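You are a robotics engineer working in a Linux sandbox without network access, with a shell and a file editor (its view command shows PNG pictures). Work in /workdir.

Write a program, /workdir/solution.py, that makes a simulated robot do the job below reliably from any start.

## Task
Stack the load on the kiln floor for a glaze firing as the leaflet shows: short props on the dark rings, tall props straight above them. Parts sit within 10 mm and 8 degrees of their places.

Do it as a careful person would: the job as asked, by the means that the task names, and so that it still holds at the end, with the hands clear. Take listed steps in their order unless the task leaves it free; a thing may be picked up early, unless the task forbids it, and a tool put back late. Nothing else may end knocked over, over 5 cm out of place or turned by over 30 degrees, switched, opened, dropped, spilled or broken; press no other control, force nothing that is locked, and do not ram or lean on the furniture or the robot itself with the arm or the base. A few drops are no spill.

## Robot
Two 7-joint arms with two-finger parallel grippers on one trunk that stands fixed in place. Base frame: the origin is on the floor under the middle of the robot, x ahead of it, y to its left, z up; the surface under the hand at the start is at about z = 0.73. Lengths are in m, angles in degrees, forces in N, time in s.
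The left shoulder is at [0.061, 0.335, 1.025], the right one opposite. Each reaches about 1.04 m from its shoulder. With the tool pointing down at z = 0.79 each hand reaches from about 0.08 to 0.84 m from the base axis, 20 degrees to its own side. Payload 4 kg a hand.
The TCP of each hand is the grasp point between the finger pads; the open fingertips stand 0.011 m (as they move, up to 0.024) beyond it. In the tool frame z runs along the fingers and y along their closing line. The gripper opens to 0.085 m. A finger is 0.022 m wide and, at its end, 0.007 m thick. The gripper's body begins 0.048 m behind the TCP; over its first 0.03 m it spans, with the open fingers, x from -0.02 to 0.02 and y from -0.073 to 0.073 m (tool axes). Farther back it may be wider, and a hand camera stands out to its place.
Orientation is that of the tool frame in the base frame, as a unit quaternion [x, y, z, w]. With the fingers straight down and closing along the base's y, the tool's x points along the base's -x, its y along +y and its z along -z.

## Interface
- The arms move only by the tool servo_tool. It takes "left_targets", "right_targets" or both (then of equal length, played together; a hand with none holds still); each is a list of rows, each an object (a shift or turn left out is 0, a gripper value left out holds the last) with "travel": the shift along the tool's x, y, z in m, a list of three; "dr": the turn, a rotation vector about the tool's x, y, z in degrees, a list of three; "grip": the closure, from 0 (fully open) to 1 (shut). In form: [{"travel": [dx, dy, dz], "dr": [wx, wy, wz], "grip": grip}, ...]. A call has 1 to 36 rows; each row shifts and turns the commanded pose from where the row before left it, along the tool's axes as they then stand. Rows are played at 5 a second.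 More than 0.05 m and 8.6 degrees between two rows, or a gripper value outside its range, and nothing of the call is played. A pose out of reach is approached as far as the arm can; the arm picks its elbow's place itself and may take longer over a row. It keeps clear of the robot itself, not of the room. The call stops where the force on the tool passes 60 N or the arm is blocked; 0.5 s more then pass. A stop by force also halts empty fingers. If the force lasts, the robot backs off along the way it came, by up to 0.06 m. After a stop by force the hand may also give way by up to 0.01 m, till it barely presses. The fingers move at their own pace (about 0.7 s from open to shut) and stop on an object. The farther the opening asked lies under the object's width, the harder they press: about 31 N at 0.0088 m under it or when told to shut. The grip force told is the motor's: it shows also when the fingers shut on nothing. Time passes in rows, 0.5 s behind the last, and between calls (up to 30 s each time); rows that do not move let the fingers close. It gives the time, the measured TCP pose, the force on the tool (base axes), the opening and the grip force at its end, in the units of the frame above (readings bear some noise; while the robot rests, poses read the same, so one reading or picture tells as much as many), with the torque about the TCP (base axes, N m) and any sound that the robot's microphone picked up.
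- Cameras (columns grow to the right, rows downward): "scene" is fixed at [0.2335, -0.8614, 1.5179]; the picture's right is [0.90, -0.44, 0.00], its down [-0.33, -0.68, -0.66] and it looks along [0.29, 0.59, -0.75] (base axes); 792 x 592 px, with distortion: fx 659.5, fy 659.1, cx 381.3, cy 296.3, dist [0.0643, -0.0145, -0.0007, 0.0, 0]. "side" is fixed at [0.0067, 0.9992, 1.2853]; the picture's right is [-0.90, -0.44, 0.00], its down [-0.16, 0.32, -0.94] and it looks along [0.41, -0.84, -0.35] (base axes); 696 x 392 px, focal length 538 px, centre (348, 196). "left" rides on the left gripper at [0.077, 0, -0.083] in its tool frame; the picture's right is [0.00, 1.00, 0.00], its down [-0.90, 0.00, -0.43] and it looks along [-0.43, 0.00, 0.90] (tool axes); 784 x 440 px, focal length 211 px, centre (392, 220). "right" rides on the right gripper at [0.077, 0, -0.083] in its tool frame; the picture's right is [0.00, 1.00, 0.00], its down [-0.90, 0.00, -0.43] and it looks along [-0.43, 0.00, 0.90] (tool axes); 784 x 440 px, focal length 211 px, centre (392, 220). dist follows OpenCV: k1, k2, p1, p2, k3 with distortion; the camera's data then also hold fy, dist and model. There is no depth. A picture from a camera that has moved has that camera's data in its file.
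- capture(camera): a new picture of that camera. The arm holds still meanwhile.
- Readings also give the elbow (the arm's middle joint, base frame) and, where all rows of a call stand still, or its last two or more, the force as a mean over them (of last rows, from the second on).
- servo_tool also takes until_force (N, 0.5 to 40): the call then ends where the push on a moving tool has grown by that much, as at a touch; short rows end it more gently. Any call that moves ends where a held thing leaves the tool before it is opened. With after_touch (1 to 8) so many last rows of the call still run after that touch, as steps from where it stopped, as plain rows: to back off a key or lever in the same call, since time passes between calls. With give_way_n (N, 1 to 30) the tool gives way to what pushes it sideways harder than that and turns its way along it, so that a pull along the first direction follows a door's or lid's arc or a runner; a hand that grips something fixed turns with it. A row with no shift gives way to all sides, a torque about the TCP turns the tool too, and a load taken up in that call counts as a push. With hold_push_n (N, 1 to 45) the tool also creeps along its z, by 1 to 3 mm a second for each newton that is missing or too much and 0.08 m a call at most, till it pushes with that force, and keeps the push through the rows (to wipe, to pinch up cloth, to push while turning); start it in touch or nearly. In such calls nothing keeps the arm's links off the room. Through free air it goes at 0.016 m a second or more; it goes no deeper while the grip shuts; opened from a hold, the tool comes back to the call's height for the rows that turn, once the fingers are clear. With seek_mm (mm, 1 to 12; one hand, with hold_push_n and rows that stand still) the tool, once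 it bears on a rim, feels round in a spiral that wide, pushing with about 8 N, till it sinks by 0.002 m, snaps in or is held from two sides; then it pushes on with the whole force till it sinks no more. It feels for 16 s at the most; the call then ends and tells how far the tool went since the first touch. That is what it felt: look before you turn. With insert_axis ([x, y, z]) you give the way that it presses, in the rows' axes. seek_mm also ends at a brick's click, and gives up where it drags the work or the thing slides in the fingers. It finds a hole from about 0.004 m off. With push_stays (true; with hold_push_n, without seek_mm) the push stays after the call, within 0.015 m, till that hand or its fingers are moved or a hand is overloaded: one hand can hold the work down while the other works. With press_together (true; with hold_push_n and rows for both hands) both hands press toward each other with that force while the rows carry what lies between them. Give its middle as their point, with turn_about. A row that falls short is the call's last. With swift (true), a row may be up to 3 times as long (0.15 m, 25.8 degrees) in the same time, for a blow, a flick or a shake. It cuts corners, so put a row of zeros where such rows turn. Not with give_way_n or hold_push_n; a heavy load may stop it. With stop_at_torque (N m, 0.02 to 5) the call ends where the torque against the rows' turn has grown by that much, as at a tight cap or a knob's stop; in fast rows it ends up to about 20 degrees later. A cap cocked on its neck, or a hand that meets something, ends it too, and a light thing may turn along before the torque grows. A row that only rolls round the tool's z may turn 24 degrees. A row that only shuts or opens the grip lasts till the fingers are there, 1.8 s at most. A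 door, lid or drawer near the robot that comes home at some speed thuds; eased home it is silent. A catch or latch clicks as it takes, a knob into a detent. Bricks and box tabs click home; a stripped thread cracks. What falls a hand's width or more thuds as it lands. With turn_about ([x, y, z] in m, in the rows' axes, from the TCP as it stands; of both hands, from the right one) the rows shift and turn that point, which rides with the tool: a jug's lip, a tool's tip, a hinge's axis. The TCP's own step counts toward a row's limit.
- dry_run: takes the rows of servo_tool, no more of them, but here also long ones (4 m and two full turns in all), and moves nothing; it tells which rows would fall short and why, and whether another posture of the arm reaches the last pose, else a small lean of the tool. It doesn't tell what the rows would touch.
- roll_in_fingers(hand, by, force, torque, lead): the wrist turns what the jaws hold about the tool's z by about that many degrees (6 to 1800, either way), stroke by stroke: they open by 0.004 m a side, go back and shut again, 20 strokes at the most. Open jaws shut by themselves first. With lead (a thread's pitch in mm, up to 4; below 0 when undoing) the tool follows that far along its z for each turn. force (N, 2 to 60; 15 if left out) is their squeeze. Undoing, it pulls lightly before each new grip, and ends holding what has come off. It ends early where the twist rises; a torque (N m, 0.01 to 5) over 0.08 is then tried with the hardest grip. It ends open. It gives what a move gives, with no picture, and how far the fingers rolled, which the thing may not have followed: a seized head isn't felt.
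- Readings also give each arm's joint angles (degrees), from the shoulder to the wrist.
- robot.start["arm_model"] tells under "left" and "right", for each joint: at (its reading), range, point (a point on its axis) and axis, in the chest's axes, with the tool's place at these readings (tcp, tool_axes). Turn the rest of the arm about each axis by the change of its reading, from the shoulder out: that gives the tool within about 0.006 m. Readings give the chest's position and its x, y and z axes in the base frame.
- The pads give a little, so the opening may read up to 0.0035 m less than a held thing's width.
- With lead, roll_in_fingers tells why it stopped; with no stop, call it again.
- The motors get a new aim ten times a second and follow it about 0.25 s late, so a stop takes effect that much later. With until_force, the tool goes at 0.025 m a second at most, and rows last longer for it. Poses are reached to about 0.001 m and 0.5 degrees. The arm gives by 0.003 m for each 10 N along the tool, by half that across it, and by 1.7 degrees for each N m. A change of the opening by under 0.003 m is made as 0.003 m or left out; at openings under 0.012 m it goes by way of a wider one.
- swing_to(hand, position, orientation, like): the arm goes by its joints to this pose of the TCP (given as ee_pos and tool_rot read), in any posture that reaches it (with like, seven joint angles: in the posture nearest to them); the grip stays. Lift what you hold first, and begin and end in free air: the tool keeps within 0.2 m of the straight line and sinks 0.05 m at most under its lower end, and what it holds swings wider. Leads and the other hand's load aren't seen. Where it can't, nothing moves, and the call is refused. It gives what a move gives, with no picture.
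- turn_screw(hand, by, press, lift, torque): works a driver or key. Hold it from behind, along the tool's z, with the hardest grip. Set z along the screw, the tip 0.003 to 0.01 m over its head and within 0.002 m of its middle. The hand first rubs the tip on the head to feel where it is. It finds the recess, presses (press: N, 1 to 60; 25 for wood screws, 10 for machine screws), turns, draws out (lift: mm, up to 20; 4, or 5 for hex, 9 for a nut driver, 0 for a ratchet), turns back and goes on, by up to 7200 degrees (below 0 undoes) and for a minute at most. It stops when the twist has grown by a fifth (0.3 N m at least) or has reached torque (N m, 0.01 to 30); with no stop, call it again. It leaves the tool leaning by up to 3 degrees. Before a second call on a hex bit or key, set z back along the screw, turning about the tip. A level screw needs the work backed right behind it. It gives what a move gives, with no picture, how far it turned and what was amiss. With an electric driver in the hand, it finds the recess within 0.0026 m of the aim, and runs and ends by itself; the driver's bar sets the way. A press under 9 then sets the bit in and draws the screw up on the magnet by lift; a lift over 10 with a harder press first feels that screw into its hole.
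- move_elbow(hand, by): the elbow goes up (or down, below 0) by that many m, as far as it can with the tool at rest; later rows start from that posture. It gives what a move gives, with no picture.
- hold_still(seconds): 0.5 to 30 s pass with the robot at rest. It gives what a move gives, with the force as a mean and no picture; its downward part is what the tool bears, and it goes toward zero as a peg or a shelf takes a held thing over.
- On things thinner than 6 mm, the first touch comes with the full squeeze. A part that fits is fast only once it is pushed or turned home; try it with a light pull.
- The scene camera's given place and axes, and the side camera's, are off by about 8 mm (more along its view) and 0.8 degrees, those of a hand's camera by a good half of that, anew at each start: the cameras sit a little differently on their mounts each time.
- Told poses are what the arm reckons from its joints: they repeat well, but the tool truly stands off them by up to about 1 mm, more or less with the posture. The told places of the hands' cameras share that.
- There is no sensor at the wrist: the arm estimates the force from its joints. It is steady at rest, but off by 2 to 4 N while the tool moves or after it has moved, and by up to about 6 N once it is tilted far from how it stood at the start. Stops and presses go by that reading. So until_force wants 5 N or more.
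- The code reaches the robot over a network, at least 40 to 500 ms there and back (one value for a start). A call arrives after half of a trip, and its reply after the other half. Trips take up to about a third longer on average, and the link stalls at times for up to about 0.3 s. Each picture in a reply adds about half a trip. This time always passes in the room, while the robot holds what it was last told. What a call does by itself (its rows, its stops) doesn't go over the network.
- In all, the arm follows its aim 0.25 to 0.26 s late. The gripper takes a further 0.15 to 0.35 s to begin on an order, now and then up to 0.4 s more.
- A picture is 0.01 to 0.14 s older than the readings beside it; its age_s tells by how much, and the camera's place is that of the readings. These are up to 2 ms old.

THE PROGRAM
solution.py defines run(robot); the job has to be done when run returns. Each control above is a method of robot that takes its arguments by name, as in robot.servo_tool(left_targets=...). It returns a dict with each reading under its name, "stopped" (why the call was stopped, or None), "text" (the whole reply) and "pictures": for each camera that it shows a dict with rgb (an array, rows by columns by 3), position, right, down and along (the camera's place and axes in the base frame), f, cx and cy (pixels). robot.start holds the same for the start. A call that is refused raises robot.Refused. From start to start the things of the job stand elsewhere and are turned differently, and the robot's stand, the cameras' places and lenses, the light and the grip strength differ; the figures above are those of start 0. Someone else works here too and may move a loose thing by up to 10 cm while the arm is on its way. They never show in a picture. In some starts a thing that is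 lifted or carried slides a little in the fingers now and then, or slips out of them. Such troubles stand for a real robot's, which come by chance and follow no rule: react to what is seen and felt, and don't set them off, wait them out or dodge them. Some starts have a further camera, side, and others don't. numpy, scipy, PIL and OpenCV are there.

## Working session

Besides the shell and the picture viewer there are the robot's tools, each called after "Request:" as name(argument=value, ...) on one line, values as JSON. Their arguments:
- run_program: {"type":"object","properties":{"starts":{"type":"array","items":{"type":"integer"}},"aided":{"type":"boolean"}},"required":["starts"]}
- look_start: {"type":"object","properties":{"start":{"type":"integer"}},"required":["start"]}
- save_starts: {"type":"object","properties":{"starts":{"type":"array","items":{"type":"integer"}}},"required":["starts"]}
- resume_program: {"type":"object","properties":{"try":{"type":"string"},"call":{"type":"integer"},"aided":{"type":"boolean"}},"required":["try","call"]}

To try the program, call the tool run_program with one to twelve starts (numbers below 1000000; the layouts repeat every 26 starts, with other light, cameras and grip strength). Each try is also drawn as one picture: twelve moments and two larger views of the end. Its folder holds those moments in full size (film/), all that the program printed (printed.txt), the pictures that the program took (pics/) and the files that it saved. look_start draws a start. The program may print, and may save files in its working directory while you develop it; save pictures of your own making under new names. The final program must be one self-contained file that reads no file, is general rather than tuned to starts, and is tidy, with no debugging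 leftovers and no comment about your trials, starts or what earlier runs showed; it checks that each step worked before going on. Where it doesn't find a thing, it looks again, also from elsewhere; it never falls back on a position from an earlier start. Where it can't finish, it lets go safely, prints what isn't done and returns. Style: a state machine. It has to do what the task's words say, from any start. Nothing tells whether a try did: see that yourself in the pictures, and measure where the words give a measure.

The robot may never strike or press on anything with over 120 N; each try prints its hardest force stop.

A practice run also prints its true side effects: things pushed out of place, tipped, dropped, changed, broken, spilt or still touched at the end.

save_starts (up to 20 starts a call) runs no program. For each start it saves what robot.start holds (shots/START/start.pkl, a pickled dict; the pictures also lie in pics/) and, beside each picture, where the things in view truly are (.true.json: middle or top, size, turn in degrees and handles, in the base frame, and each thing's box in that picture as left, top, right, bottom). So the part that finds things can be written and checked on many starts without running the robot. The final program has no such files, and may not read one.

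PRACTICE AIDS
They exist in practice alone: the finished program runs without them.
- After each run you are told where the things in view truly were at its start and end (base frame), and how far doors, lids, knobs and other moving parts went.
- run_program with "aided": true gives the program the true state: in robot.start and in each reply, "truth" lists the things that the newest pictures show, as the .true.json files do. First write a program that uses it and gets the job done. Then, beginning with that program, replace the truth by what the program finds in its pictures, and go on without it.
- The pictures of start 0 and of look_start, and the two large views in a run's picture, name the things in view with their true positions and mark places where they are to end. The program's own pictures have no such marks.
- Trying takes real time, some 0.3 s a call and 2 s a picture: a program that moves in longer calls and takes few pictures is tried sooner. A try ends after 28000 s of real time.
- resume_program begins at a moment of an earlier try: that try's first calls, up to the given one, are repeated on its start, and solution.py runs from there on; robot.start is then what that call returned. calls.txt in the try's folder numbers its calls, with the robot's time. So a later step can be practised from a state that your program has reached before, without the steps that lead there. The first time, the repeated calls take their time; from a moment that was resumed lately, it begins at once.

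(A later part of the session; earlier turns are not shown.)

```bash
cd /workdir && cat src/30_vision.py src/35_scene.py
```

```text
# ---------------------------------------------------------------------------------------------
# Seeing
# ---------------------------------------------------------------------------------------------

def sample(image, pixels, method=cv2.INTER_LINEAR):
    """The image at these pixels; zero outside it."""
    flat = np.clip(pixels, -9, 9999).reshape(-1, 2).astype(np.float32)
    rows = np.resize(flat, (len(flat) // 256 + 1, 256, 2))
    return cv2.remap(image, rows, None, method).reshape((-1,) + image.shape[2:])[:len(flat)].reshape(
        pixels.shape[:-1] + image.shape[2:])


def doubled(v):
    """Cosine and sine of twice a direction's angle, so that opposite directions are the same."""
    x, y = v[..., 0], v[..., 1]
    return np.stack([x * x - y * y, 2 * x * y], -1) / np.maximum(x * x + y * y, 1e-18)[..., None]


def colour_match(hsv, colour):
    """From 0 to 1."""
    hue, tolerance, least, most = colour
    off = np.abs(wrap(hsv[..., 0] - hue)) / tolerance
    return np.clip(np.minimum(2.5 - 1.5 * off, 1 + np.minimum(hsv[..., 1] - least, most - hsv[..., 1]) / 0.06), 0, 1)


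class View:
    """A picture from a hand's camera, with its edges and colours worked out."""

    def __init__(self, arm, picture):
        self.arm, self.tool, self.gap = arm, arm.pose, arm.gap
        axes = np.transpose([picture["right"], picture["down"], picture["along"]])
        self.told = Pose(picture["position"], Rotation.from_matrix(axes).as_matrix())
        self.f, self.centre = picture["f"], np.array([picture["cx"], picture["cy"]]) - 0.5
        image = cv2.GaussianBlur(picture["rgb"].astype(np.float32), (0, 0), 0.8)
        self.grey = image.mean(-1)
        self.hsv = cv2.cvtColor(cv2.GaussianBlur(image, (0, 0), 1.0), cv2.COLOR_RGB2HSV)[..., :2].copy()
        light = cv2.GaussianBlur(self.grey, (0, 0), 3)[..., None] + 30
        gx, gy = (cv2.Sobel(image, -1, *order, scale=1 / 8) / light for order in ((1, 0), (0, 1)))
        power = dot(gx, gx) + dot(gy, gy)
        self.faint = max(0.012, 2 * float(np.sqrt(np.median(power))))
        self.tensor = np.dstack([dot(gx, gx) - dot(gy, gy), 2 * dot(gx, gy)])
        field = cv2.GaussianBlur(self.tensor / (power[..., None] + (1.5 * self.faint) ** 2), (0, 0), 1.0)
        self.busy = cv2.blur(length(field), (51, 51)) - length(cv2.blur(field, (51, 51)))
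        self.mount()
        self.open = self.past_fingers()
        self.field = np.dstack([field * self.open[..., None], self.open])

    def mount(self):
        """Takes over the arm's calibration."""
        self.camera = self.told @ Pose(self.arm.mount[:3], turn(self.arm.mount[3:]))

    def past_fingers(self):
        """A mask of the pixels that the fingers leave open."""
        mask = np.ones(self.grey.shape, np.uint8)
        round_about = spin(np.arange(0, 360, 45))[:, :2, 0]
        for spheres in hand_parts(self.gap)[:7]:
            pixels, depth = self.project(self.tool.outer(spheres[:, :3]))
            ring = pixels[:, None] + round_about * (self.f * spheres[:, 3] / depth + 2)[:, None, None]
            cv2.fillConvexPoly(mask, cv2.convexHull(np.int32(ring.reshape(-1, 2))), 0)
        mask[[0, 1, -2, -1]] = mask[:, [0, 1, -2, -1]] = 0
        return mask

    def project(self, points):
        local = self.camera.inner(points.reshape(-1, 3)).reshape(points.shape)
        depth = np.maximum(local[..., 2], 0.005)
        return local[..., :2] / depth[..., None] * self.f + self.centre, depth

    def sees(self, points):
        return sample(self.open, self.project(points)[0], cv2.INTER_NEAREST) > 0

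    def across(self, points, tangents, steps):
        """Pixels at these steps across each edge, and how fast a shift of its point moves it that way."""
        pixels, depth = self.project(points)
        side = unit(np.cross(points - self.camera.p, tangents))
        normal = (side @ self.camera.R)[:, :2]
        gain = side * (self.f / depth / np.maximum(length(normal), 0.1))[:, None]
        return pixels[:, None] + steps[:, None] * unit(normal)[:, None], normal, gain

    def edges(self, points, tangents, width, dark_lines=False):
        """For each point: its gain, the pixels to the likeliest edge within a width, and how sure that is."""
        steps = np.arange(-width - 1, width + 1.1, 0.5)
        pixels, normal, gain = self.across(points, tangents, steps)
        if dark_lines:
            apart = 2 * unit(normal)[:, None]
            a, b, c = (sample(self.grey, pixels + k * apart, cv2.INTER_CUBIC) for k in (-1, 0, 1))
            response = np.maximum((a + c) / 2 - b, 0) / (b + 30) / 2
        else:
            response = np.sqrt(np.maximum(dot(sample(self.tensor, pixels, cv2.INTER_CUBIC), doubled(normal)[:, None]), 0))
        before, here, after = response[:, :-2], response[:, 1:-1], response[:, 2:]
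        sure = (here >= before) * (here > after) * here ** 2 / (here ** 2 + self.faint ** 2)
        best = np.arange(len(here)), np.argmax(sure * here ** 0.3 * np.exp(-0.5 * (steps[1:-1] / width) ** 2), 1)
        bend = np.maximum(2 * here - before - after, 1e-9)[best]
        return gain, steps[1:-1][best[1]] + 0.25 * np.clip((after - before)[best] / bend, -1, 1), sure[best]

    def unhidden(self, points, things):
        """Whether the camera sees these points past the fingers and these things."""
        seen, ray = self.sees(points), unit(self.camera.p - points)
        middle, sight = points.mean(0), unit(ray.mean(0))
        reach = length(points - middle).max()
        near = [t for t in things if length(np.cross(t.middle - middle, sight)) < t.shape.radius + reach]
        far = np.full(len(points), 0.002)
        for step in np.linspace(0.0015, 0.008, 12) if near else ():
            free = np.min([t.distance(points + ray * far[:, None]) for t in near], 0)
            seen &= (free > -0.0006) | (far > length(self.camera.p - points))
            far += np.maximum(free, step)
        return seen

    def outline(self, thing, others):
        """The points, tangents and weights of a thing's edges that are in sight, and their share of all."""
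        points, tangents, weights = thing.shape.outline(thing.pose.inner(self.camera.p[None]))
        points, tangents, weights = points[weights > 0], tangents[weights > 0], weights[weights > 0]
        seen = self.unhidden(thing.pose.outer(points), [thing] + others) if len(points) else weights > 0
        return points[seen], tangents[seen], weights[seen], weights[seen].sum() / max(weights.sum(), 1)

    def evidence(self, shape, poses, shifts):
        """For each pose and small shift of it: how much of the outline lies on edges, and how much is in view."""
        points, tangents, weights = shape.outline(poses.inner(self.camera.p[None]))
        keep = np.arange(len(poses))[:, None], np.argsort(-weights, 1)[:, :(weights > 0).sum(1).max()]
        local = self.camera.inverse() @ poses
        points, tangents = local.outer(points[keep]), tangents[keep] @ np.swapaxes(local.R, -1, -2)
        wanted = np.float32(np.dstack([doubled(np.cross(points, tangents)), points[..., 0] * 0]) * weights[keep][..., None])
        x, y, z = (np.float32(points[:, None, :, i]) + np.float32(shifts @ self.camera.R[:, i, None]) for i in range(3))
        zoom = np.float32(self.f) / np.maximum(z, 0.005)
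        columns, rows = ((a * zoom + np.float32(c)).reshape(-1, a.shape[-1]) for a, c in zip((x, y), self.centre))
        found = cv2.remap(self.field, columns, rows, cv2.INTER_LINEAR).reshape(x.shape + (3,))
        return np.einsum("pski,pki->ps", found, wanted, optimize=True), np.einsum("psk,pk->ps", found[..., 2], weights[keep])


@dataclass
class Sighting:
    """A thing as fitted to pictures: how well edges and colour bear it out, and how many whole
    outlines' worth of it was in sight."""
    thing: Thing
    edges: float
    colour: float
    shown: float

    @property
    def quality(self):
        return self.edges * min(1.0, 0.4 + self.colour)


def motions(shift, tilt, axes=np.eye(3)):
    """How far a fit may move a thing: rows of a shift in mm and a turn in degrees, on these axes."""
    return np.kron(np.eye(2), axes.T) * np.r_[np.multiply(shift, MM), tilt][:, None]


FREE = motions((15, 15, 8), (20, 20, 20))
SLIDING = motions((15, 15, 0), (0, 0, 15))


def fit(thing, views, others, loose=FREE, widths=(5, 3, 2, 1.5)):
    """Moves a thing, as far as it is loose, till its outline lies on the edges in the views."""
    shape, middle, moved, now = thing.shape, thing.middle, np.zeros(len(loose)), thing
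    for index, width in enumerate(widths):
        if index % 2 == 0:
            outlines = [(view, *view.outline(now, others)) for view in views]
            outlines = [o for o in outlines if o[4] > 0.15]
        if not outlines:
            return Sighting(thing, 0.0, 0.0, 0.0)
        slopes, offs, trust = [], [], []
        for view, points, tangents, weights, _ in outlines:
            points = now.pose.outer(points)
            gain, off, sure = view.edges(points, tangents @ now.pose.R.T, width)
            slopes.append(np.c_[gain, np.radians(np.cross(points - now.middle, gain))] @ loose.T)
            offs.append(off)
            trust.append(sure * weights)
        slopes, offs, trust = map(np.concatenate, (slopes, offs, trust))
        step = np.zeros(len(loose))
        for scale in np.linspace(width, max(width / 3, 0.6), 4):
            weighted = slopes.T * (trust / (1 + ((offs - slopes @ step) / scale) ** 2)) / max(1.0, width / 2) ** 2
            step = np.linalg.solve(weighted @ slopes + np.eye(len(loose)), weighted @ offs - moved)
        moved += step
        shift, twist = np.split(moved @ loose, 2)
        R = turn(twist) @ thing.pose.R
        now = Thing(shape, Pose(middle + shift - R @ shape.middle, R))
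    total = sum(o[3].sum() for o in outlines)
    edges = dot(trust, np.exp(-0.5 * (offs - slopes @ step) ** 2)) / (total + 3)
    colour = 1.0
    if shape.colour:
        inside = [sample(view.hsv, view.project(now.pose.outer(0.8 * points + 0.2 * shape.middle))[0], cv2.INTER_NEAREST)
                  for view, points, *_ in outlines]
        colour = colour_match(np.concatenate(inside), shape.colour).mean()
    return Sighting(now, edges, colour, sum(o[4] for o in outlines))


def evidence(shape, poses, shifts, views):
    """How well the outline lies on the edges in these views, for each pose (rows) and shift (columns)."""
    scores = []
    for some in np.array_split(shifts, len(shifts) // 150 + 1):
        found, shown = np.sum([view.evidence(shape, poses, some) for view in views], 0)
        scores.append(found / (shown + 10))
    return np.hstack(scores)


def grid(middle, reach, step):
    """Level points round a middle, as far as a reach in x and y."""
    x, y = np.meshgrid(*(np.arange(-far, far + step / 2, step) for far in reach))
    return middle + np.c_[x.ravel(), y.ravel(), 0 * x.ravel()]


def best_fit(shape, places, turns, views, others, loose=FREE):
    """Searches all of these places and turns for a single thing."""
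    scores = evidence(shape, Pose(places.mean(0), turns), places - places.mean(0), views)
    best = np.unravel_index(np.argsort(-scores.ravel())[:8], scores.shape)
    return max((fit(Thing(shape, Pose(places[j], turns[i])), views, others, loose, (8, 5, 3, 2, 1.5)) for i, j in zip(*best)),
               key=lambda sighting: sighting.quality)


def calibrate(floor, views, widths):
    """Finds the floor and the cameras' places on their mounts together. Returns the misfit in pixels."""
    arms = list(dict.fromkeys(view.arm for view in views))
    prior = np.r_[[0.05, 0.05, 0.05, 20], np.tile([0.008] * 3 + [0.8] * 3, len(arms))] ** -2.0
    for width in widths:
        edges = RINGS if width < 7 else FLOOR.edges
        points, tangents = floor.pose.outer(edges[:, 0]), edges[:, 1] @ floor.pose.R.T
        slopes, offs, trust = [], [], []
        for view in views:
            gain, off, sure = view.edges(points, tangents, width, dark_lines=width < 7)
            slope = np.zeros((len(points), len(prior)))
            slope[:, :4] = np.c_[gain, np.radians(np.cross(points - floor.pose.p, gain))[:, 2]]
            slope[:, 4 + 6 * arms.index(view.arm):][:, :6] = -np.c_[
                gain @ view.told.R, np.radians(np.cross(points - view.camera.p, gain)) @ view.told.R]
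            slopes.append(slope)
            offs.append(off)
            trust.append(sure * view.sees(points))
        slopes, offs, trust = map(np.concatenate, (slopes, offs, trust))
        state, step = np.concatenate([np.zeros(4)] + [arm.mount for arm in arms]), np.zeros(len(prior))
        for scale in np.linspace(width, max(width / 4, 0.4), 5):
            weighted = slopes.T * (trust / (1 + ((offs - slopes @ step) / scale) ** 2)) / max(1.0, width) ** 2
            step = np.linalg.solve(weighted @ slopes + np.diag(prior), weighted @ offs - prior * state)
        floor.pose = Pose(floor.pose.p + step[:3], spin(step[3]) @ floor.pose.R)
        for arm, change in zip(arms, step[4:].reshape(-1, 6)):
            arm.mount = arm.mount + change
        for view in views:
            view.mount()
    return np.median(np.abs(offs)[trust > 0]) if trust.any() else np.inf


# ---------------------------------------------------------------------------------------------
# The things on the table
# ---------------------------------------------------------------------------------------------

CLOTH_COLOUR = (4, 9, 0.55, 1.0)
BATT_REST = 0.008


def attitudes(shape):
    """Ways in which a part may have come to rest."""
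    around = spin(np.arange(0.0, 360, 15))
    if shape is BATT:
        return spin(np.arange(0.0, 180, 5))
    if shape.period:
        return np.concatenate([around @ turn([roll, 0, 0]) for roll in (0, 90, -90)])
    if shape.reversible:
        return np.concatenate([around[:1], around[:12] @ turn([0, 90, 0])])
    return np.concatenate([around[::every] @ turn([0, tilt, 0])
                           for tilt, every in ((0, 24), (28, 2), (90, 1), (145, 2), (180, 24))])


def nearest_views(point, views, count):
    around = point + 0.015 * spin(np.arange(0, 360, 90))[..., 0]
    return sorted((view for view in views if view.sees(around).sum() > 2),
                  key=lambda view: length(view.camera.p - point))[:count]


def overlap(a, b):
    """How deep two things lie in each other."""
    if length(a.middle - b.middle) > a.shape.radius + b.shape.radius:
        return 0.0
    return -min(q.distance(p.pose.outer(np.vstack([p.shape.hull, p.shape.middle]))).min() for p, q in ((a, b), (b, a)))


class Scene:
    """Where everything was last seen."""

    def __init__(self, floor):
        self.floor, self.table = floor, Thing(TABLE, Pose(floor.pose.p - UP * BOARD.height))
        self.board, self.fixed, self.parts = None, [self.table, floor], []
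        self.clutter = np.zeros((0, 3))

    def things(self, *without):
        return [thing for thing in self.fixed + self.parts if thing not in without]

    def ground(self, points, without=()):
        """The height of the highest level top over or under each point."""
        heights = np.full(points.shape[:-1], self.table.pose.p[2])
        low, high = points.reshape(-1, 3).min(0), points.reshape(-1, 3).max(0)
        for thing in self.things(self.table, *without):
            beside = length(np.maximum(low - thing.middle, thing.middle - high).clip(0) * FLAT)
            if thing.tilt < 10 and beside < thing.shape.radius:
                top = thing.top
                over = thing.distance(points * FLAT + UP * (top - 0.002)) < 0
                heights[over] = np.maximum(heights[over], top)
        return heights

    def fall(self, shape, poses, without=()):
        """How far the part would sink from each of these poses."""
        hull = poses.outer(shape.hull)
        drawn_in = hull + 0.15 * (poses.outer(shape.middle[None]) - hull)
        return (hull[..., 2] - self.ground(drawn_in, without)).min(-1)

    def find_fixtures(self, views):
        """Finds the board, the leaflet and heaps of cloth. Returns whether the first two were found."""
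        middle = self.table.pose.p
        places = grid(middle, (0.1, 0.08), 0.007)
        board = best_fit(BOARD, places, spin(np.arange(-3.0, 4, 1.5)), views, [self.floor], SLIDING)
        places = grid(middle + [0.25, 0, 0.13], (0.09, 0.17), 0.009)
        leaflet = best_fit(LEAFLET, places, spin(np.arange(-15.0, 16, 3)) @ turn([0, -60, 0]), views, [])
        if min(board.quality, leaflet.quality) < 0.45:
            return False
        self.board = board.thing
        self.fixed += [board.thing, leaflet.thing]
        cells = np.concatenate([grid(middle + UP * z, (0.45, 0.8), 0.012) for z in np.arange(0.012, 0.15, 0.012)])
        cells = cells[self.board.distance(cells * FLAT + middle * UP) > 0.02]
        seen = np.array([view.sees(cells) for view in views])
        red = [colour_match(sample(view.hsv, view.project(cells)[0], cv2.INTER_NEAREST), CLOTH_COLOUR) for view in views]
        cells = cells[(seen.sum(0) > 2) & ((seen * red).sum(0) > 0.7 * seen.sum(0))]
        self.clutter = cells[cKDTree(cells).query_ball_point(cells, 0.05, return_length=True) > 45]
        return True

    def likely_places(self, shape, views, places):
        """Those of the places where the pictures have the shape's colour and edges in several directions."""
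        inside = places + UP * min(shape.height / 2, 0.013)
        votes, weights = np.zeros((2, len(places)))
        for view in views:
            pixels = view.project(inside)[0]
            weight = sample(view.open, pixels, cv2.INTER_NEAREST) / length(places - view.camera.p) ** 4
            colour = cv2.blur(colour_match(view.hsv, shape.colour), (15, 15))
            votes += weight * sample(colour, pixels) * np.clip(sample(view.busy, pixels) / 0.06 - 0.3, 0, 1).clip(shape is BATT)
            weights += weight
        return places[votes > 0.4 * weights + 1e-9]

    def sightings(self, shape, views, places, count):
        """The best few fits of a shape at these places."""
        places, turns = self.likely_places(shape, views, places), attitudes(shape)
        tiles, poses, scores = np.floor(places[:, :2] / 0.045), [], []
        resting = Pose(-(turns @ shape.middle) * FLAT, turns).raised(-(shape.hull @ turns[:, 2].T).min(0))
        resting = resting.raised(BATT_REST * (shape is BATT))
        for tile in np.unique(tiles, axis=0):
            here = places[(tiles == tile).all(1)]
            near = nearest_views(here.mean(0), views, 4)
            if near:
                table = evidence(shape, resting.shifted(here.mean(0)), here - here.mean(0), near)
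                i, j = np.nonzero(table > 0.12)
                poses.append(resting[i].shifted(here[j]))
                scores.append(table[i, j])
        if not poses:
            return []
        poses, scores, found = Pose.join(poses), np.concatenate(scores), []
        middles = poses.outer(shape.middle[None])[:, 0]
        while len(found) < count and scores.max(initial=0) > 0.12:
            best = np.argmax(scores)
            apart = length(middles - middles[best])
            alike = np.einsum("nij,ij->n", poses.R, poses.R[best]) > 2.8 if shape.period else angle(poses.axis, poses.axis[best]) < 22
            scores[alike & (apart < 0.014)] = 0
            scores[apart < 0.03] *= 0.8
            sighting = fit(Thing(shape, poses[best]), nearest_views(middles[best], views, 5), self.things())
            sighting.edges *= np.clip(1.4 - abs(self.fall(shape, sighting.thing.pose) - BATT_REST * (shape is BATT)) / 0.008, 0.3, 1)
            found.append(sighting)
        return found

    def find(self, shapes, views, places, least=0.42):
        """Searches for these parts and adds those it finds. Returns the rest."""
        shapes = list(shapes)
        if len(self.clutter):
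            places = places[cKDTree(self.clutter).query(places * FLAT + UP * (self.table.top + 0.036), distance_upper_bound=0.01)[0] > 0.01]
        for group in ([BATT], set(shapes) - {BATT}):
            places = places * FLAT + np.outer(self.ground(places), UP)
            found = [sighting for shape in group if shape in shapes
                     for sighting in self.sightings(shape, views, places, 4 + 4 * shapes.count(shape))]
            for sighting in sorted(found, key=lambda s: -s.quality):
                thing = sighting.thing
                if (thing.shape in shapes and sighting.quality > least and sighting.shown > 1.2
                        and all(overlap(thing, other) < 0.007 for other in self.things())):
                    shapes.remove(thing.shape)
                    self.parts.append(thing)
                    self.settle(thing, views)
                    thing.sighting = sighting
        near = [thing.distance(self.clutter) < 0.02 for thing in self.parts]
        self.clutter = self.clutter[~np.any(near, 0)] if near else self.clutter
        return shapes

    def settle(self, thing, views):
        """Sets a part that looks upright quite level on what is under it, and fits it again."""
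        if thing.shape.reversible and thing.tilt > 120:
            thing.pose = thing.pose @ Pose(2 * thing.shape.middle, turn([180, 0, 0]))
        if thing.tilt > 9:
            return
        R = turn(tipping(thing.pose.axis, UP)) @ thing.pose.R
        thing.pose = Pose(thing.middle - R @ thing.shape.middle, R)
        fall = self.fall(thing.shape, thing.pose, [thing] + [t for t in self.parts if t.middle[2] > thing.top])
        if abs(fall) < 0.004:
            thing.pose = thing.pose.raised(-fall)
        thing.pose = fit(thing, nearest_views(thing.middle, views, 4), self.things(thing), SLIDING, (3, 2, 1.5)).thing.pose
```

```bash
cd /workdir && cat src/40_arm.py dev/h.py dev/collect.py
```

```text
# ---------------------------------------------------------------------------------------------
# The arms
# ---------------------------------------------------------------------------------------------

class Halted(Exception):
    """A move ended before its goal."""


class Arm:
    """One arm: its readings, a model of its reach with the elbow up, and its moves."""

    def __init__(self, robot, name):
        self.robot, self.name, self.reading = robot, name, robot.start
        model = robot.start["arm_model"][name]
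        joints = np.array(model["point"] + [model["tcp"]]) + robot.start["chest position"]
        self.shoulder = joints[1]
        self.upper, self.fore, self.hand = length(joints[[3, 5, 7]] - joints[[1, 3, 5]])
        self.side = -np.sign(model["axis"][0][2])
        self.aim = self.pose
        self.mount = np.zeros(6)

    @property
    def pose(self):
        return Pose(self.reading[self.name + "_ee_pos"],
                    Rotation.from_quat(self.reading[self.name + "_tool_rot"]).as_matrix())

    @property
    def gap(self):
        return self.reading[self.name + "_finger_gap"]

    @property
    def joints(self):
        return np.array(self.reading[self.name + "_joint angles"])

    def posture(self, pose):
        """Joint angles, wrist and elbow for these tool poses, with the elbow at its highest."""
        wrist = pose.p - self.hand * pose.axis
        span = wrist - self.shoulder
        far, a, b = length(span), self.upper, self.fore
        outward = unit(span * FLAT)
        lift = angle(span, UP) - np.degrees(np.arccos(np.clip((a * a + far * far - b * b) / (2 * a * far), -1, 1)))
        bend = np.degrees(np.arccos(np.clip((far * far - a * a - b * b) / (2 * a * b), -1, 1)))
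        rise = np.radians(lift)[..., None]
        elbow = self.shoulder + a * (np.sin(rise) * outward + np.cos(rise) * UP)
        fore = unit(wrist - elbow)
        hinge = unit(np.cross(fore, pose.axis))
        joints = [-self.side * heading(span), lift, 0 * lift, bend,
                  self.side * angle_about(np.cross(UP, outward), hinge, fore), angle(fore, pose.axis),
                  self.side * angle_about(hinge, -pose.R[..., 1], pose.axis)]
        return np.stack(joints, -1), wrist, elbow

    def ease(self, pose):
        """Degrees left before a joint's end, a stretched arm or a straight wrist."""
        q = self.posture(pose)[0]
        return np.min([130 - np.abs(q[..., 0]), q[..., 3] - 14, 144 - q[..., 3], 120 - np.abs(q[..., 4]),
                       q[..., 5] - 10, 114 - q[..., 5], 168 - np.abs(q[..., 6])], 0)

    def sweep(self, start, goal):
        """Poses along a straight line, turning the way round that keeps the last joint in range."""
        ends = Pose.join([start, goal])
        lean = tipping(-UP, ends.axis)
        yaw = heading((turn(-lean) @ ends.R @ HAND_DOWN)[..., 0])
        q = self.posture(ends)[0]
        if length(start.p - self.aim.p) < 0.002 and length(turn_vector(start.R.T @ self.aim.R)) < 1:
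            q[0] = self.joints
        by_joints = -self.side * np.diff(q[:, 0] + q[:, 6])[0]
        swing = by_joints + wrap(yaw[1] - yaw[0] - by_joints)
        steps = int(max(length(goal.p - start.p) / 0.025, (abs(swing) + length(lean[1] - lean[0])) / 7.5)) + 1
        t = np.linspace(0, 1, steps + 1)
        return Pose(start.p + np.outer(t, goal.p - start.p),
                    tool_axes(yaw[0] + swing * t, lean[0] + np.outer(t, lean[1] - lean[0])))

    def rows(self, path):
        """The path as rows for the robot, each from the one before."""
        path = Pose.join([self.aim, path])
        steps = path[:-1].inverse() @ path[1:]
        return [{"travel": p.tolist(), "dr": w.tolist()} for p, w in zip(steps.p, turn_vector(steps.R))]

    def reaches(self, path):
        """Asks the robot whether the arm can follow this path from where it is."""
        keep = np.unique(np.linspace(0, len(path) - 1, 36).round().astype(int))
        try:
            reply = self.robot.dry_run(**{self.name + "_targets": self.rows(path[keep])})
        except self.robot.Refused:
            return False
        return "fall short" not in reply["text"]

    def follow(self, path, gap=None, **options):
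        """Plays a path and lets the arm come to rest. Raises Halted if it doesn't get to the end."""
        rows = []
        for row in self.rows(path):
            parts = int(max(length(np.array(row["travel"])) / 0.035, length(np.array(row["dr"])) / 8.2)) + 1
            rows += [{key: [x / parts for x in value] for key, value in row.items()} for _ in range(parts)]
        if gap is not None:
            rows[0]["grip"] = float(np.clip(1 - gap / FULL_GAP, 0, 1))
        rows += [{}, {}]
        for first in range(0, len(rows), 36):
            self.reading = self.robot.servo_tool(**{self.name + "_targets": rows[first:first + 36]}, **options)
            if self.reading["stopped"] or "out of reach" in self.reading["text"]:
                break
        goal, now = Pose.join([path])[-1], self.pose
        miss, twist = length(now.p - goal.p), length(turn_vector(goal.R.T @ now.R))
        if self.reading["stopped"] or miss > 0.006 or twist > 3:
            self.aim = now
            raise Halted(self.reading["stopped"] or "the %s arm fell short" % self.name)
        self.aim = goal if miss < 0.002 and twist < 1 else now

    def go(self, goal, gap=None, **options):
        self.follow(self.sweep(self.aim, goal)[1:], gap, **options)

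    def grip(self, gap):
        """Moves the fingers to this opening; 0 squeezes."""
        closure = float(np.clip(1 - gap / FULL_GAP, 0, 1))
        self.reading = self.robot.servo_tool(**{self.name + "_targets": [{"grip": closure}, {}]})

    def cramped(self):
        """Whether the posture has drifted far from elbow-up."""
        return abs(self.joints[2]) > 50 or self.joints[5] < 5 or abs(self.joints[4]) > 120

    def swing(self, goal):
        """Goes by the joints to this pose with the elbow up. Wants free air all round."""
        try:
            self.reading = self.robot.swing_to(
                hand=self.name, position=goal.p.tolist(), like=self.posture(goal)[0].tolist(),
                orientation=Rotation.from_matrix(goal.R).as_quat().tolist())
        except self.robot.Refused as why:
            raise Halted(str(why))
        self.aim = self.pose
import pickle,glob,time,sys,os
for f in sorted(glob.glob('src/[1-5]*.py')): exec(compile(open(f).read(),f,'exec'))
class FakeArm:
    def __init__(s,name): s.name=name;s.mount=np.zeros(6)
def load(run,arms=None):
    D=pickle.load(open(f'runs/{run}/shots.pkl','rb'));arms=arms or {n:FakeArm(n) for n in('left','right')};V=[]
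    for s in D['shots']:
        a=arms[s['cam']];r=s['read']
        a.pose=Pose(r[a.name+'_ee_pos'],Rotation.from_quat(r[a.name+'_tool_rot']).as_matrix());a.gap=r[a.name+'_finger_gap']
        v=View(a,s['pic']);v.tag=s['tag'];v.rgb=s['pic']['rgb'];V.append(v)
    return D['truth'],V,arms
RUNS=['008_start1','008_start3']+['012_start%d'%i for i in(2,4,6,8,9,11,13,15,16,20)]
def draw(v,things,z=2,others=()):
    im=cv2.resize(np.uint8(np.clip(v.rgb if hasattr(v,'rgb') else v.image,0,255))[:,:,::-1],None,fx=z,fy=z,interpolation=cv2.INTER_CUBIC).copy()
    for t in things:
        p,_,w,_=v.outline(t,[o for o in others if o is not t])
        if len(p):
          for q,ww in zip(v.project(t.pose.outer(p))[0],w): cv2.circle(im,tuple(np.int32((q+.5)*z)),1 if z>2 else 0,(0,255,0) if ww>.6 else (255,255,0),-1)
    return im
def crop(v,t,half=45,z=4,others=()):
    im=np.pad(draw(v,[t],z,others),((half*z,)*2,(half*z,)*2,(0,0)));u=np.int32(np.clip(v.project(t.middle[None])[0][0],0,[783,439])*z)
    return im[u[1]:u[1]+2*half*z,u[0]:u[0]+2*half*z].copy()
def sheet(ims,cols,out='view/a.png'):
    ims=list(ims)
    while len(ims)%cols: ims.append(ims[0]*0)
    cv2.imwrite(out,np.vstack([np.hstack(ims[i:i+cols]) for i in range(0,len(ims),cols)]))
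def truefloor(T):
    F=[t for t in T if 'floor' in t['name']][0];c=np.array(F['centre'])-spin(F['yaw'])@[0,-.007,0];c[2]=.739
    return c,F['yaw']
def loadcal(run):
    T,V,arms=load(run);c,yaw=truefloor(T);fl=Thing(FLOOR,Pose(c,spin(yaw)))
    for a in arms.values(): calibrate(fl,[v for v in V if v.tag in('cal',) and v.arm is a],(20,14,10,7,6,4,3,2))
    T,V,arms=load(run,arms)
    for v in V: v.mount()
    calibrate(fl,[v for v in V if length(v.camera.p-c)<.45],(3,2,2))
    for v in V: v.mount()
    return T,V,fl
def ortho(V,z,x0,x1,y0,y1,k=1000):
    X,Y=np.meshgrid(np.arange(x1,x0,-1/k),np.arange(y1,y0,-1/k),indexing='ij');P=np.stack([X,Y,0*X+z],-1)
    A=np.array([np.where(v.sees(P)[...,None],sample(v.rgb,v.project(P)[0]),np.nan) for v in V])
    import warnings;warnings.simplefilter('ignore')
    return np.uint8(np.nan_to_num(np.nanmedian(A,0)))[:,:,::-1].copy()
ALL=[SHORT_PROP]*3+[TALL_PROP]*3+[BATT,DISH,TUMBLER]*2+[CONE_PACK,EGG_CUP,CUP,DISC,JAR,LID,VASE]
NAME={'short kiln prop':SHORT_PROP,'tall kiln prop':TALL_PROP,'vented kiln batt':BATT,'salt dish':DISH,'small tumbler':TUMBLER,'cone pack':CONE_PACK,'egg cup':EGG_CUP,'little jar':JAR}
def dump(sc,run): pickle.dump(dict(fixed=[(t.shape.name,t.pose.p,t.pose.R) for t in sc.fixed],parts=[(t.shape.name,t.pose.p,t.pose.R) for t in sc.parts],clutter=sc.clutter),open(f'dev/sc_{run}.pkl','wb'))
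def undump(run):
    D=pickle.load(open(f'dev/sc_{run}.pkl','rb'));S={s.name:s for s in ALL+[TABLE,BOARD,FLOOR,LEAFLET]}
    F=[Thing(S[n],Pose(p,R)) for n,p,R in D['fixed']];sc=Scene(F[1]);sc.fixed=F;sc.table=F[0];sc.board=F[2];sc.parts=[Thing(S[n],Pose(p,R)) for n,p,R in D['parts']];sc.clutter=D['clutter'];return sc
import pickle
def run(robot):
    log=[]; T=robot.start['truth']
    F=[t for t in T if t['name']=='kiln floor'][0]; xf,yf,_=F['centre']; P=np.array([xf,yf,0.784])
    arms=[Arm(robot,h) for h in('left','right')]
    def shot(a,tag):
        r=robot.capture(camera=a.name)
        log.append(dict(cam=a.name,tag=tag,pic=r['pictures'][a.name],truth=r.get('truth'),read={k:v for k,v in a.reading.items() if k not in('pictures','truth','arm_model')}))
    def cam(c,R): return Pose(np.array(c)-R@CAMERA_IN_TOOL,R)
    for a in arms:
        a.go(a.aim.raised(1.1-a.aim.p[2]))
        a.swing(Pose([0.38,0.47*a.side,1.1],tool_axes(110*a.side)))
    for a in arms:
        g=a.side
        d=unit((P-a.shoulder)*FLAT); az=heading(d); L=np.cross(d,UP)
        a.go(Pose([0.38,0.08*g,1.08],tool_axes(100*g))); shot(a,'first')
        for yaw,lean,D in[(50,0,0.23),(130,28,0.26),(230,-28,0.26),(290,0,0.29)]:
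            for rad in (0,8,-8,16,-16,24,32):
                R=tool_axes(az+yaw*g,d*lean*g+L*rad)
                q=cam(P-D*R@[-0.12,0,0.993],R)
                if a.ease(q)>8: break
            try: a.go(q);shot(a,'cal')
            except Halted as e: print('HALT',str(e)[:40])
        for dx,dy in [(0.11,0.12),(0.11,0.28),(0.11,0.44),(-0.06,0.44),(-0.06,0.28),(-0.06,0.12)]:
            try: a.go(cam([xf+dx,yf+dy*g,1.0],tool_axes(180*g)));shot(a,'sur')
            except Halted as e: print('HALT',str(e)[:40])
        for t in T:
            if (t['tilt']>5 or 'cone' in t['name']) and (t['centre'][1]-yf)*g>0:
                c=np.array(t['centre']);az=heading(c-a.shoulder)
                try:
                    for yaw in (130,230):
                        for lean in (0,10,20,30):
                            R=tool_axes(az+yaw*g,np.cross(UP,unit((c-a.shoulder)*FLAT))*lean)
                            q=Pose(c-0.11*R[:,2],R)
                            if a.ease(q)>3: break
                        a.go(q);shot(a,'near')
                    a.go(a.aim.raised(0.06))
                except Halted as e: print('HALT',str(e)[:40])
        a.go(a.aim.raised(1.08-a.aim.p[2]))
        a.go(Pose([0.38,0.47*g,1.1],tool_axes(180*g)))
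    pickle.dump(dict(shots=log,truth=T,start=robot.start['pictures']),open('shots.pkl','wb'))
```

```bash
cd /workdir && cat dev/t7.py dev/t4.py dev/t1.py dev/t8.py; sed -n 1,30p dev/t3.py
```

```text
import io,contextlib
with contextlib.redirect_stdout(io.StringIO()): exec(open('dev/t3.py').read().replace("if __name__=='__main__': sheet(ims,8)",""))
SIDE={K[n][0].name:o for n,o in OBS.items()}
TAB={}
for run in RUNS[1:9]:
    T,V,fl=loadcal(run);sc=undump(run)
    for v in V: del v.field,v.hsv,v.grey,v.busy,v.rgb
    for t in sc.parts:
        if t.shape is CONE_PACK:
            q=[q for q in T if 'cone' in q['name']][0];t.pose=Pose(t.pose.p*FLAT+UP*sc.board.top,spin(float(q['yaw'])))
        if t.shape is BATT: continue
        for v in nearest_views(t.middle,V,4):
            if len(v.outline(t,sc.things(t))[0])>20: TAB.setdefault(t.shape.name,[]).append((v,t.pose,[o for o in sc.things(t) if length(o.middle-t.middle)<.15]))
def turned(sh,prof,mouth,fixed):
    x0=np.r_[np.ravel(prof),mouth].astype(float)
    mk=lambda x:Turned(sh.name,sh.colour,x[:-1].reshape(-1,2),x[-1] if mouth else 0,sh.pinch,sh.reversible)
    sig=np.full(len(x0),1.5);sig[1]=.001;sig[list(fixed)]=.001
    return sh,x0,mk,sig
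def cone(x):
    w,d,h,s,v0,v1,hw,tv,tz,z0=x
    return Blocks("cone pack",CONE_PACK.colour,[((0,0,6),(43,19,11.5)),((0,-1,23),(34,2,24))],[rectangle(UP*h,w,d,5,.3),rectangle(UP*z0,w,d,5,.3,facing=-1)]+[spike([(u,v0,12),(u+hw,v1,12),(u-hw,v1,12)],np.array([u,tv,tz])) for u in(-s,0,s)],360)
J=[turned(SHORT_PROP,[(13,0),(13,42)],5,[3]),turned(TALL_PROP,[(13,0),(13,62)],5,[3]),turned(DISH,[(15,0),(20.5,7),(21.8,25.7)],18,[5]),
 turned(EGG_CUP,[(15,0),(15,4),(12,10),(19,24),(19.8,41.7)],16,[9]),turned(TUMBLER,[(16,0),(18,4),(19.8,49.7)],16,[5]),turned(CUP,[(15,0),(21,9),(22,36)],19,[]),
 turned(DISC,[(24.8,0),(24.8,10)],0,[]),turned(JAR,[(18.5,0),(23,7),(24,31),(20.5,41.8)],17,[7]),turned(LID,[(14,0),(16,7),(24,7),(24,10),(7.5,14),(7.5,28)],0,[]),
 turned(VASE,[(13,0),(19,17),(19,22),(10,41),(10,48),(11.5,60)],8,[]),(CONE_PACK,np.array([43,19,11.5,13,-4.5,2.3,4,-3,38,.5]),cone,np.full(10,1.5))]
for sh,x0,mk,sig in J:
    x=x0.copy();obs=[[v,p,o,motions((1.5,1.5,.7),(.7,.7,1.5)),1] for v,p,o in TAB[sh.name]]+[[v,p,[],motions((6,6,6),(4,4,4)),2] for v,p in SIDE.get(sh.name,[])]
    for it,w in enumerate((3,3,2.5,2,2,1.5)):
        s0=mk(x);s0.colour=None;sd=[mk(x+np.eye(len(x))[i]*.01) for i in range(len(x))];H=np.diag(sig**-2.);g=-(x-x0)/sig**2;Q=[]
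        for v,p,o,loose,k in obs:
            f=fit(Thing(s0,p),[v],o,loose,(w*k,w*k/1.5));t=f.thing;Q.append(f.edges)
            eye=t.pose.inner(v.camera.p[None]);P,Tn,W=s0.outline(eye);W=W*v.unhidden(t.pose.outer(P),[t]+o)
            G,off,sure=v.edges(t.pose.outer(P),Tn@t.pose.R.T,w*k)
            A=np.array([dot(G,(s.outline(eye)[0]-P)@t.pose.R.T)/.01 if len(s.walls if sh is not CONE_PACK else [])==len(s0.walls if sh is not CONE_PACK else []) and len(s.edges)==len(s0.edges) else 0*off for s in sd]).T
            B=np.c_[G,np.radians(np.cross(t.pose.outer(P)-t.middle,G))]@loose.T;ww=W*sure/(1+(off/(.6*k))**2)/k
            was=np.linalg.solve(loose.T,np.r_[t.middle-Thing(s0,p).middle,turn_vector(t.pose.R@p.R.T)])
            Hb=np.linalg.inv(B.T*ww@B+np.eye(6));C=A.T*ww@B
            H+=(A.T*ww@A-C@Hb@C.T)*.3;g+=(A.T*ww@off-C@Hb@(B.T*ww@off-was))*.3
        x+=np.linalg.solve(H,g)*1.3
        if it==0: q0=np.mean(Q)
    print(sh.name,len(obs),round(q0,2),round(np.mean(Q),2),x.round(1).tolist(),flush=True)
exec(open('dev/h.py').read())
def job(run):
    T,V,fl=loadcal(run);S=[v for v in V if v.tag in('sur','first','cal')];t0=time.time()
    sc=Scene(fl);ok=sc.find_fixtures([v for v in S if v.tag!='cal']);t1=time.time()
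    rest=sc.find(ALL,S,grid(sc.board.pose.p+[.04,0,0],(.26,.62),.003));t2=time.time()
    out=f'{run} {ok} clutter {len(sc.clutter)} t {t1-t0:.0f} {t2-t1:.0f} missing {[s.name for s in rest]} minq '+' '.join(f'{t.shape.name}:{t.sighting.edges:.2f}/{t.sighting.colour:.2f}' for t in sorted(sc.parts,key=lambda t:t.sighting.quality)[:3])
    for t in T:
        if t['name'] in NAME:
            c=[p for p in sc.parts if p.shape is NAME[t['name']]]
            if not c: continue
            p=min(c,key=lambda p:length(p.middle-t['centre']));e=(p.middle-t['centre'])*1000
            de=wrap(heading(p.pose.R[:,0])-t['yaw'],p.shape.period) if p.shape.period else 0
            if length(e)>2.5 or abs(wrap(p.tilt-t['tilt'],180))>4 or abs(de)>3: out+=f"\n    {t['name']} {t['centre']} err {e.round(1)} tilt {p.tilt:.0f}/{t['tilt']} yaw {de:.0f} q {p.sighting.edges:.2f}/{p.sighting.colour:.2f}"
    dump(sc,run);return out
if __name__=='__main__':
    cv2.setNumThreads(1)
    import multiprocessing as mp
    with mp.get_context('fork').Pool(2) as P:
        for o in P.imap(job,[r for r in RUNS if len(sys.argv)<2 or r.split('start')[1] in sys.argv[1:]]): print(o,flush=True)
exec(open('dev/h.py').read())
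for run in RUNS:
    T,V,arms=load(run);t0=time.time();c,yaw=truefloor(T)
    v=V[0]
    pl=grid(np.array([.5,0,.739]),(.2,.3),.007)
    m=cv2.blur(colour_match(v.hsv,FLOOR.colour),(61,61))
    pl=pl[sample(m,v.project(pl+UP*.045)[0])>.8]
    s=best_fit(FLOOR,pl,spin(np.arange(0,360,5.)),[v],[],motions((15,15,15),(0,0,10)))
    fl=s.thing;e0=(fl.pose.p-c)*1000;t1=time.time()
    r=[calibrate(fl,[v for v in V if v.tag in('cal','first') and v.arm is a],(20,14,10,7,6,4,3,2)) for a in arms.values()]
    for v in V: v.mount()
    r2=calibrate(fl,[v for v in V if length(v.camera.p-c)<.45],(3,2,2))
    print(run,len(pl),round(s.quality,2),e0.round(),np.round(r+[r2],2),((fl.pose.p-c)*1000).round(1),wrap(heading(fl.pose.R[:,0])-yaw).round(1),[(a.mount*[1e3,1e3,1e3,1,1,1]).round(1).tolist() for a in arms.values()],round(t1-t0,1),round(time.time()-t1,1))
    pickle.dump((fl.pose.p,fl.pose.R,{n:a.mount for n,a in arms.items()}),open(f'dev/cal_{run}.pkl','wb'))
    if run==RUNS[1]: sheet([draw(v,[fl])//(2-cv2.resize(v.open,None,fx=2,fy=2))[...,None] for v in(V[0],V[2])],1)
exec(open('dev/h.py').read())
ims=[]
for run in('008_start3','012_start4'):
  T,V,fl=loadcal(run);sc=undump(run)
  for sh in(VASE,CONE_PACK,LID):
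    t=[p for p in sc.parts if p.shape is sh][0];t.pose=Pose(t.pose.p*FLAT+UP*sc.board.top,spin(heading(t.pose.R[:,0])) if sh is not CONE_PACK else spin(float([q for q in T if 'cone' in q['name']][0]['yaw'])))
    N=nearest_views(t.middle,V,6);f=fit(t,N,sc.things(t),SLIDING);print(sh.name,f.edges,f.colour,f.thing.pose.p)
    ims+=[cv2.resize(crop(v,f.thing,h,6),(330,330),interpolation=cv2.INTER_AREA) for v in N for h in[55 if sh is VASE else 35]]
sheet(ims,6)
exec(open('dev/h.py').read())
S=pickle.load(open('runs/011_start3/shots.pkl','rb'))
mounts=pickle.load(open('dev/cal_008_start3.pkl','rb'))[2]
K=dict(dish=(DISH,.012),jar0=(JAR,.018),lid=(LID,.0125),cone=(CONE_PACK,.003),cup=(CUP,.016),vase=(VASE,.036),tumbler=(TUMBLER,.029),disc=(DISC,.0025))
ims=[];OBS={}
for s in S:
    n,tag=s['tag'].split()
    if n not in K or tag in('over','own'): continue
    a=FakeArm(s['cam']);a.mount=mounts[a.name];hold=Pose(s['hp'],s['hR'])
    p=s['pic'];Rc=np.transpose([p['right'],p['down'],p['along']])
    Rt=Rc@np.array([[0,1,0],[-.9026,0,-.4305],[-.4305,0,.9026]]);a.pose=Pose(np.array(p['position'])-Rt@CAMERA_IN_TOOL,Rt);a.gap=s['gap'] if s['cam']==s['holder'] else .085
    v=View(a,p);v.rgb=np.uint8(255*(p['rgb']/255)**.75)
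    sh,tz=K[n];R=HAND_DOWN@spin(180.0*(n=='cone'))
    if n=='vase': R=turn([0,20,0])@R
    t=Thing(sh,hold@Pose([0,0,0],R).shifted(-R[:,2]*(fingertip(s['gap'])+tz)))
    f=max((fit(Thing(sh,t.pose@Pose([0,0,0],spin(y))),[v],[],motions((6,6,6),(4,4,4)),(12,8,5,3,2,1.5)) for y in(0.,180.)),key=lambda f:f.edges)
    print(s['tag'],round(f.edges,2),round(f.colour,2),((hold.inverse()@f.thing.pose).p*1000).round(1),end=' | ')
    im=crop(v,f.thing,80,3);ims.append(cv2.resize(im,(300,300),interpolation=cv2.INTER_AREA) if tag!='held' else crop(v,f.thing,50,3))
    OBS.setdefault(n,[]).append((v,f.thing.pose))
if __name__=='__main__': sheet(ims,8)
```

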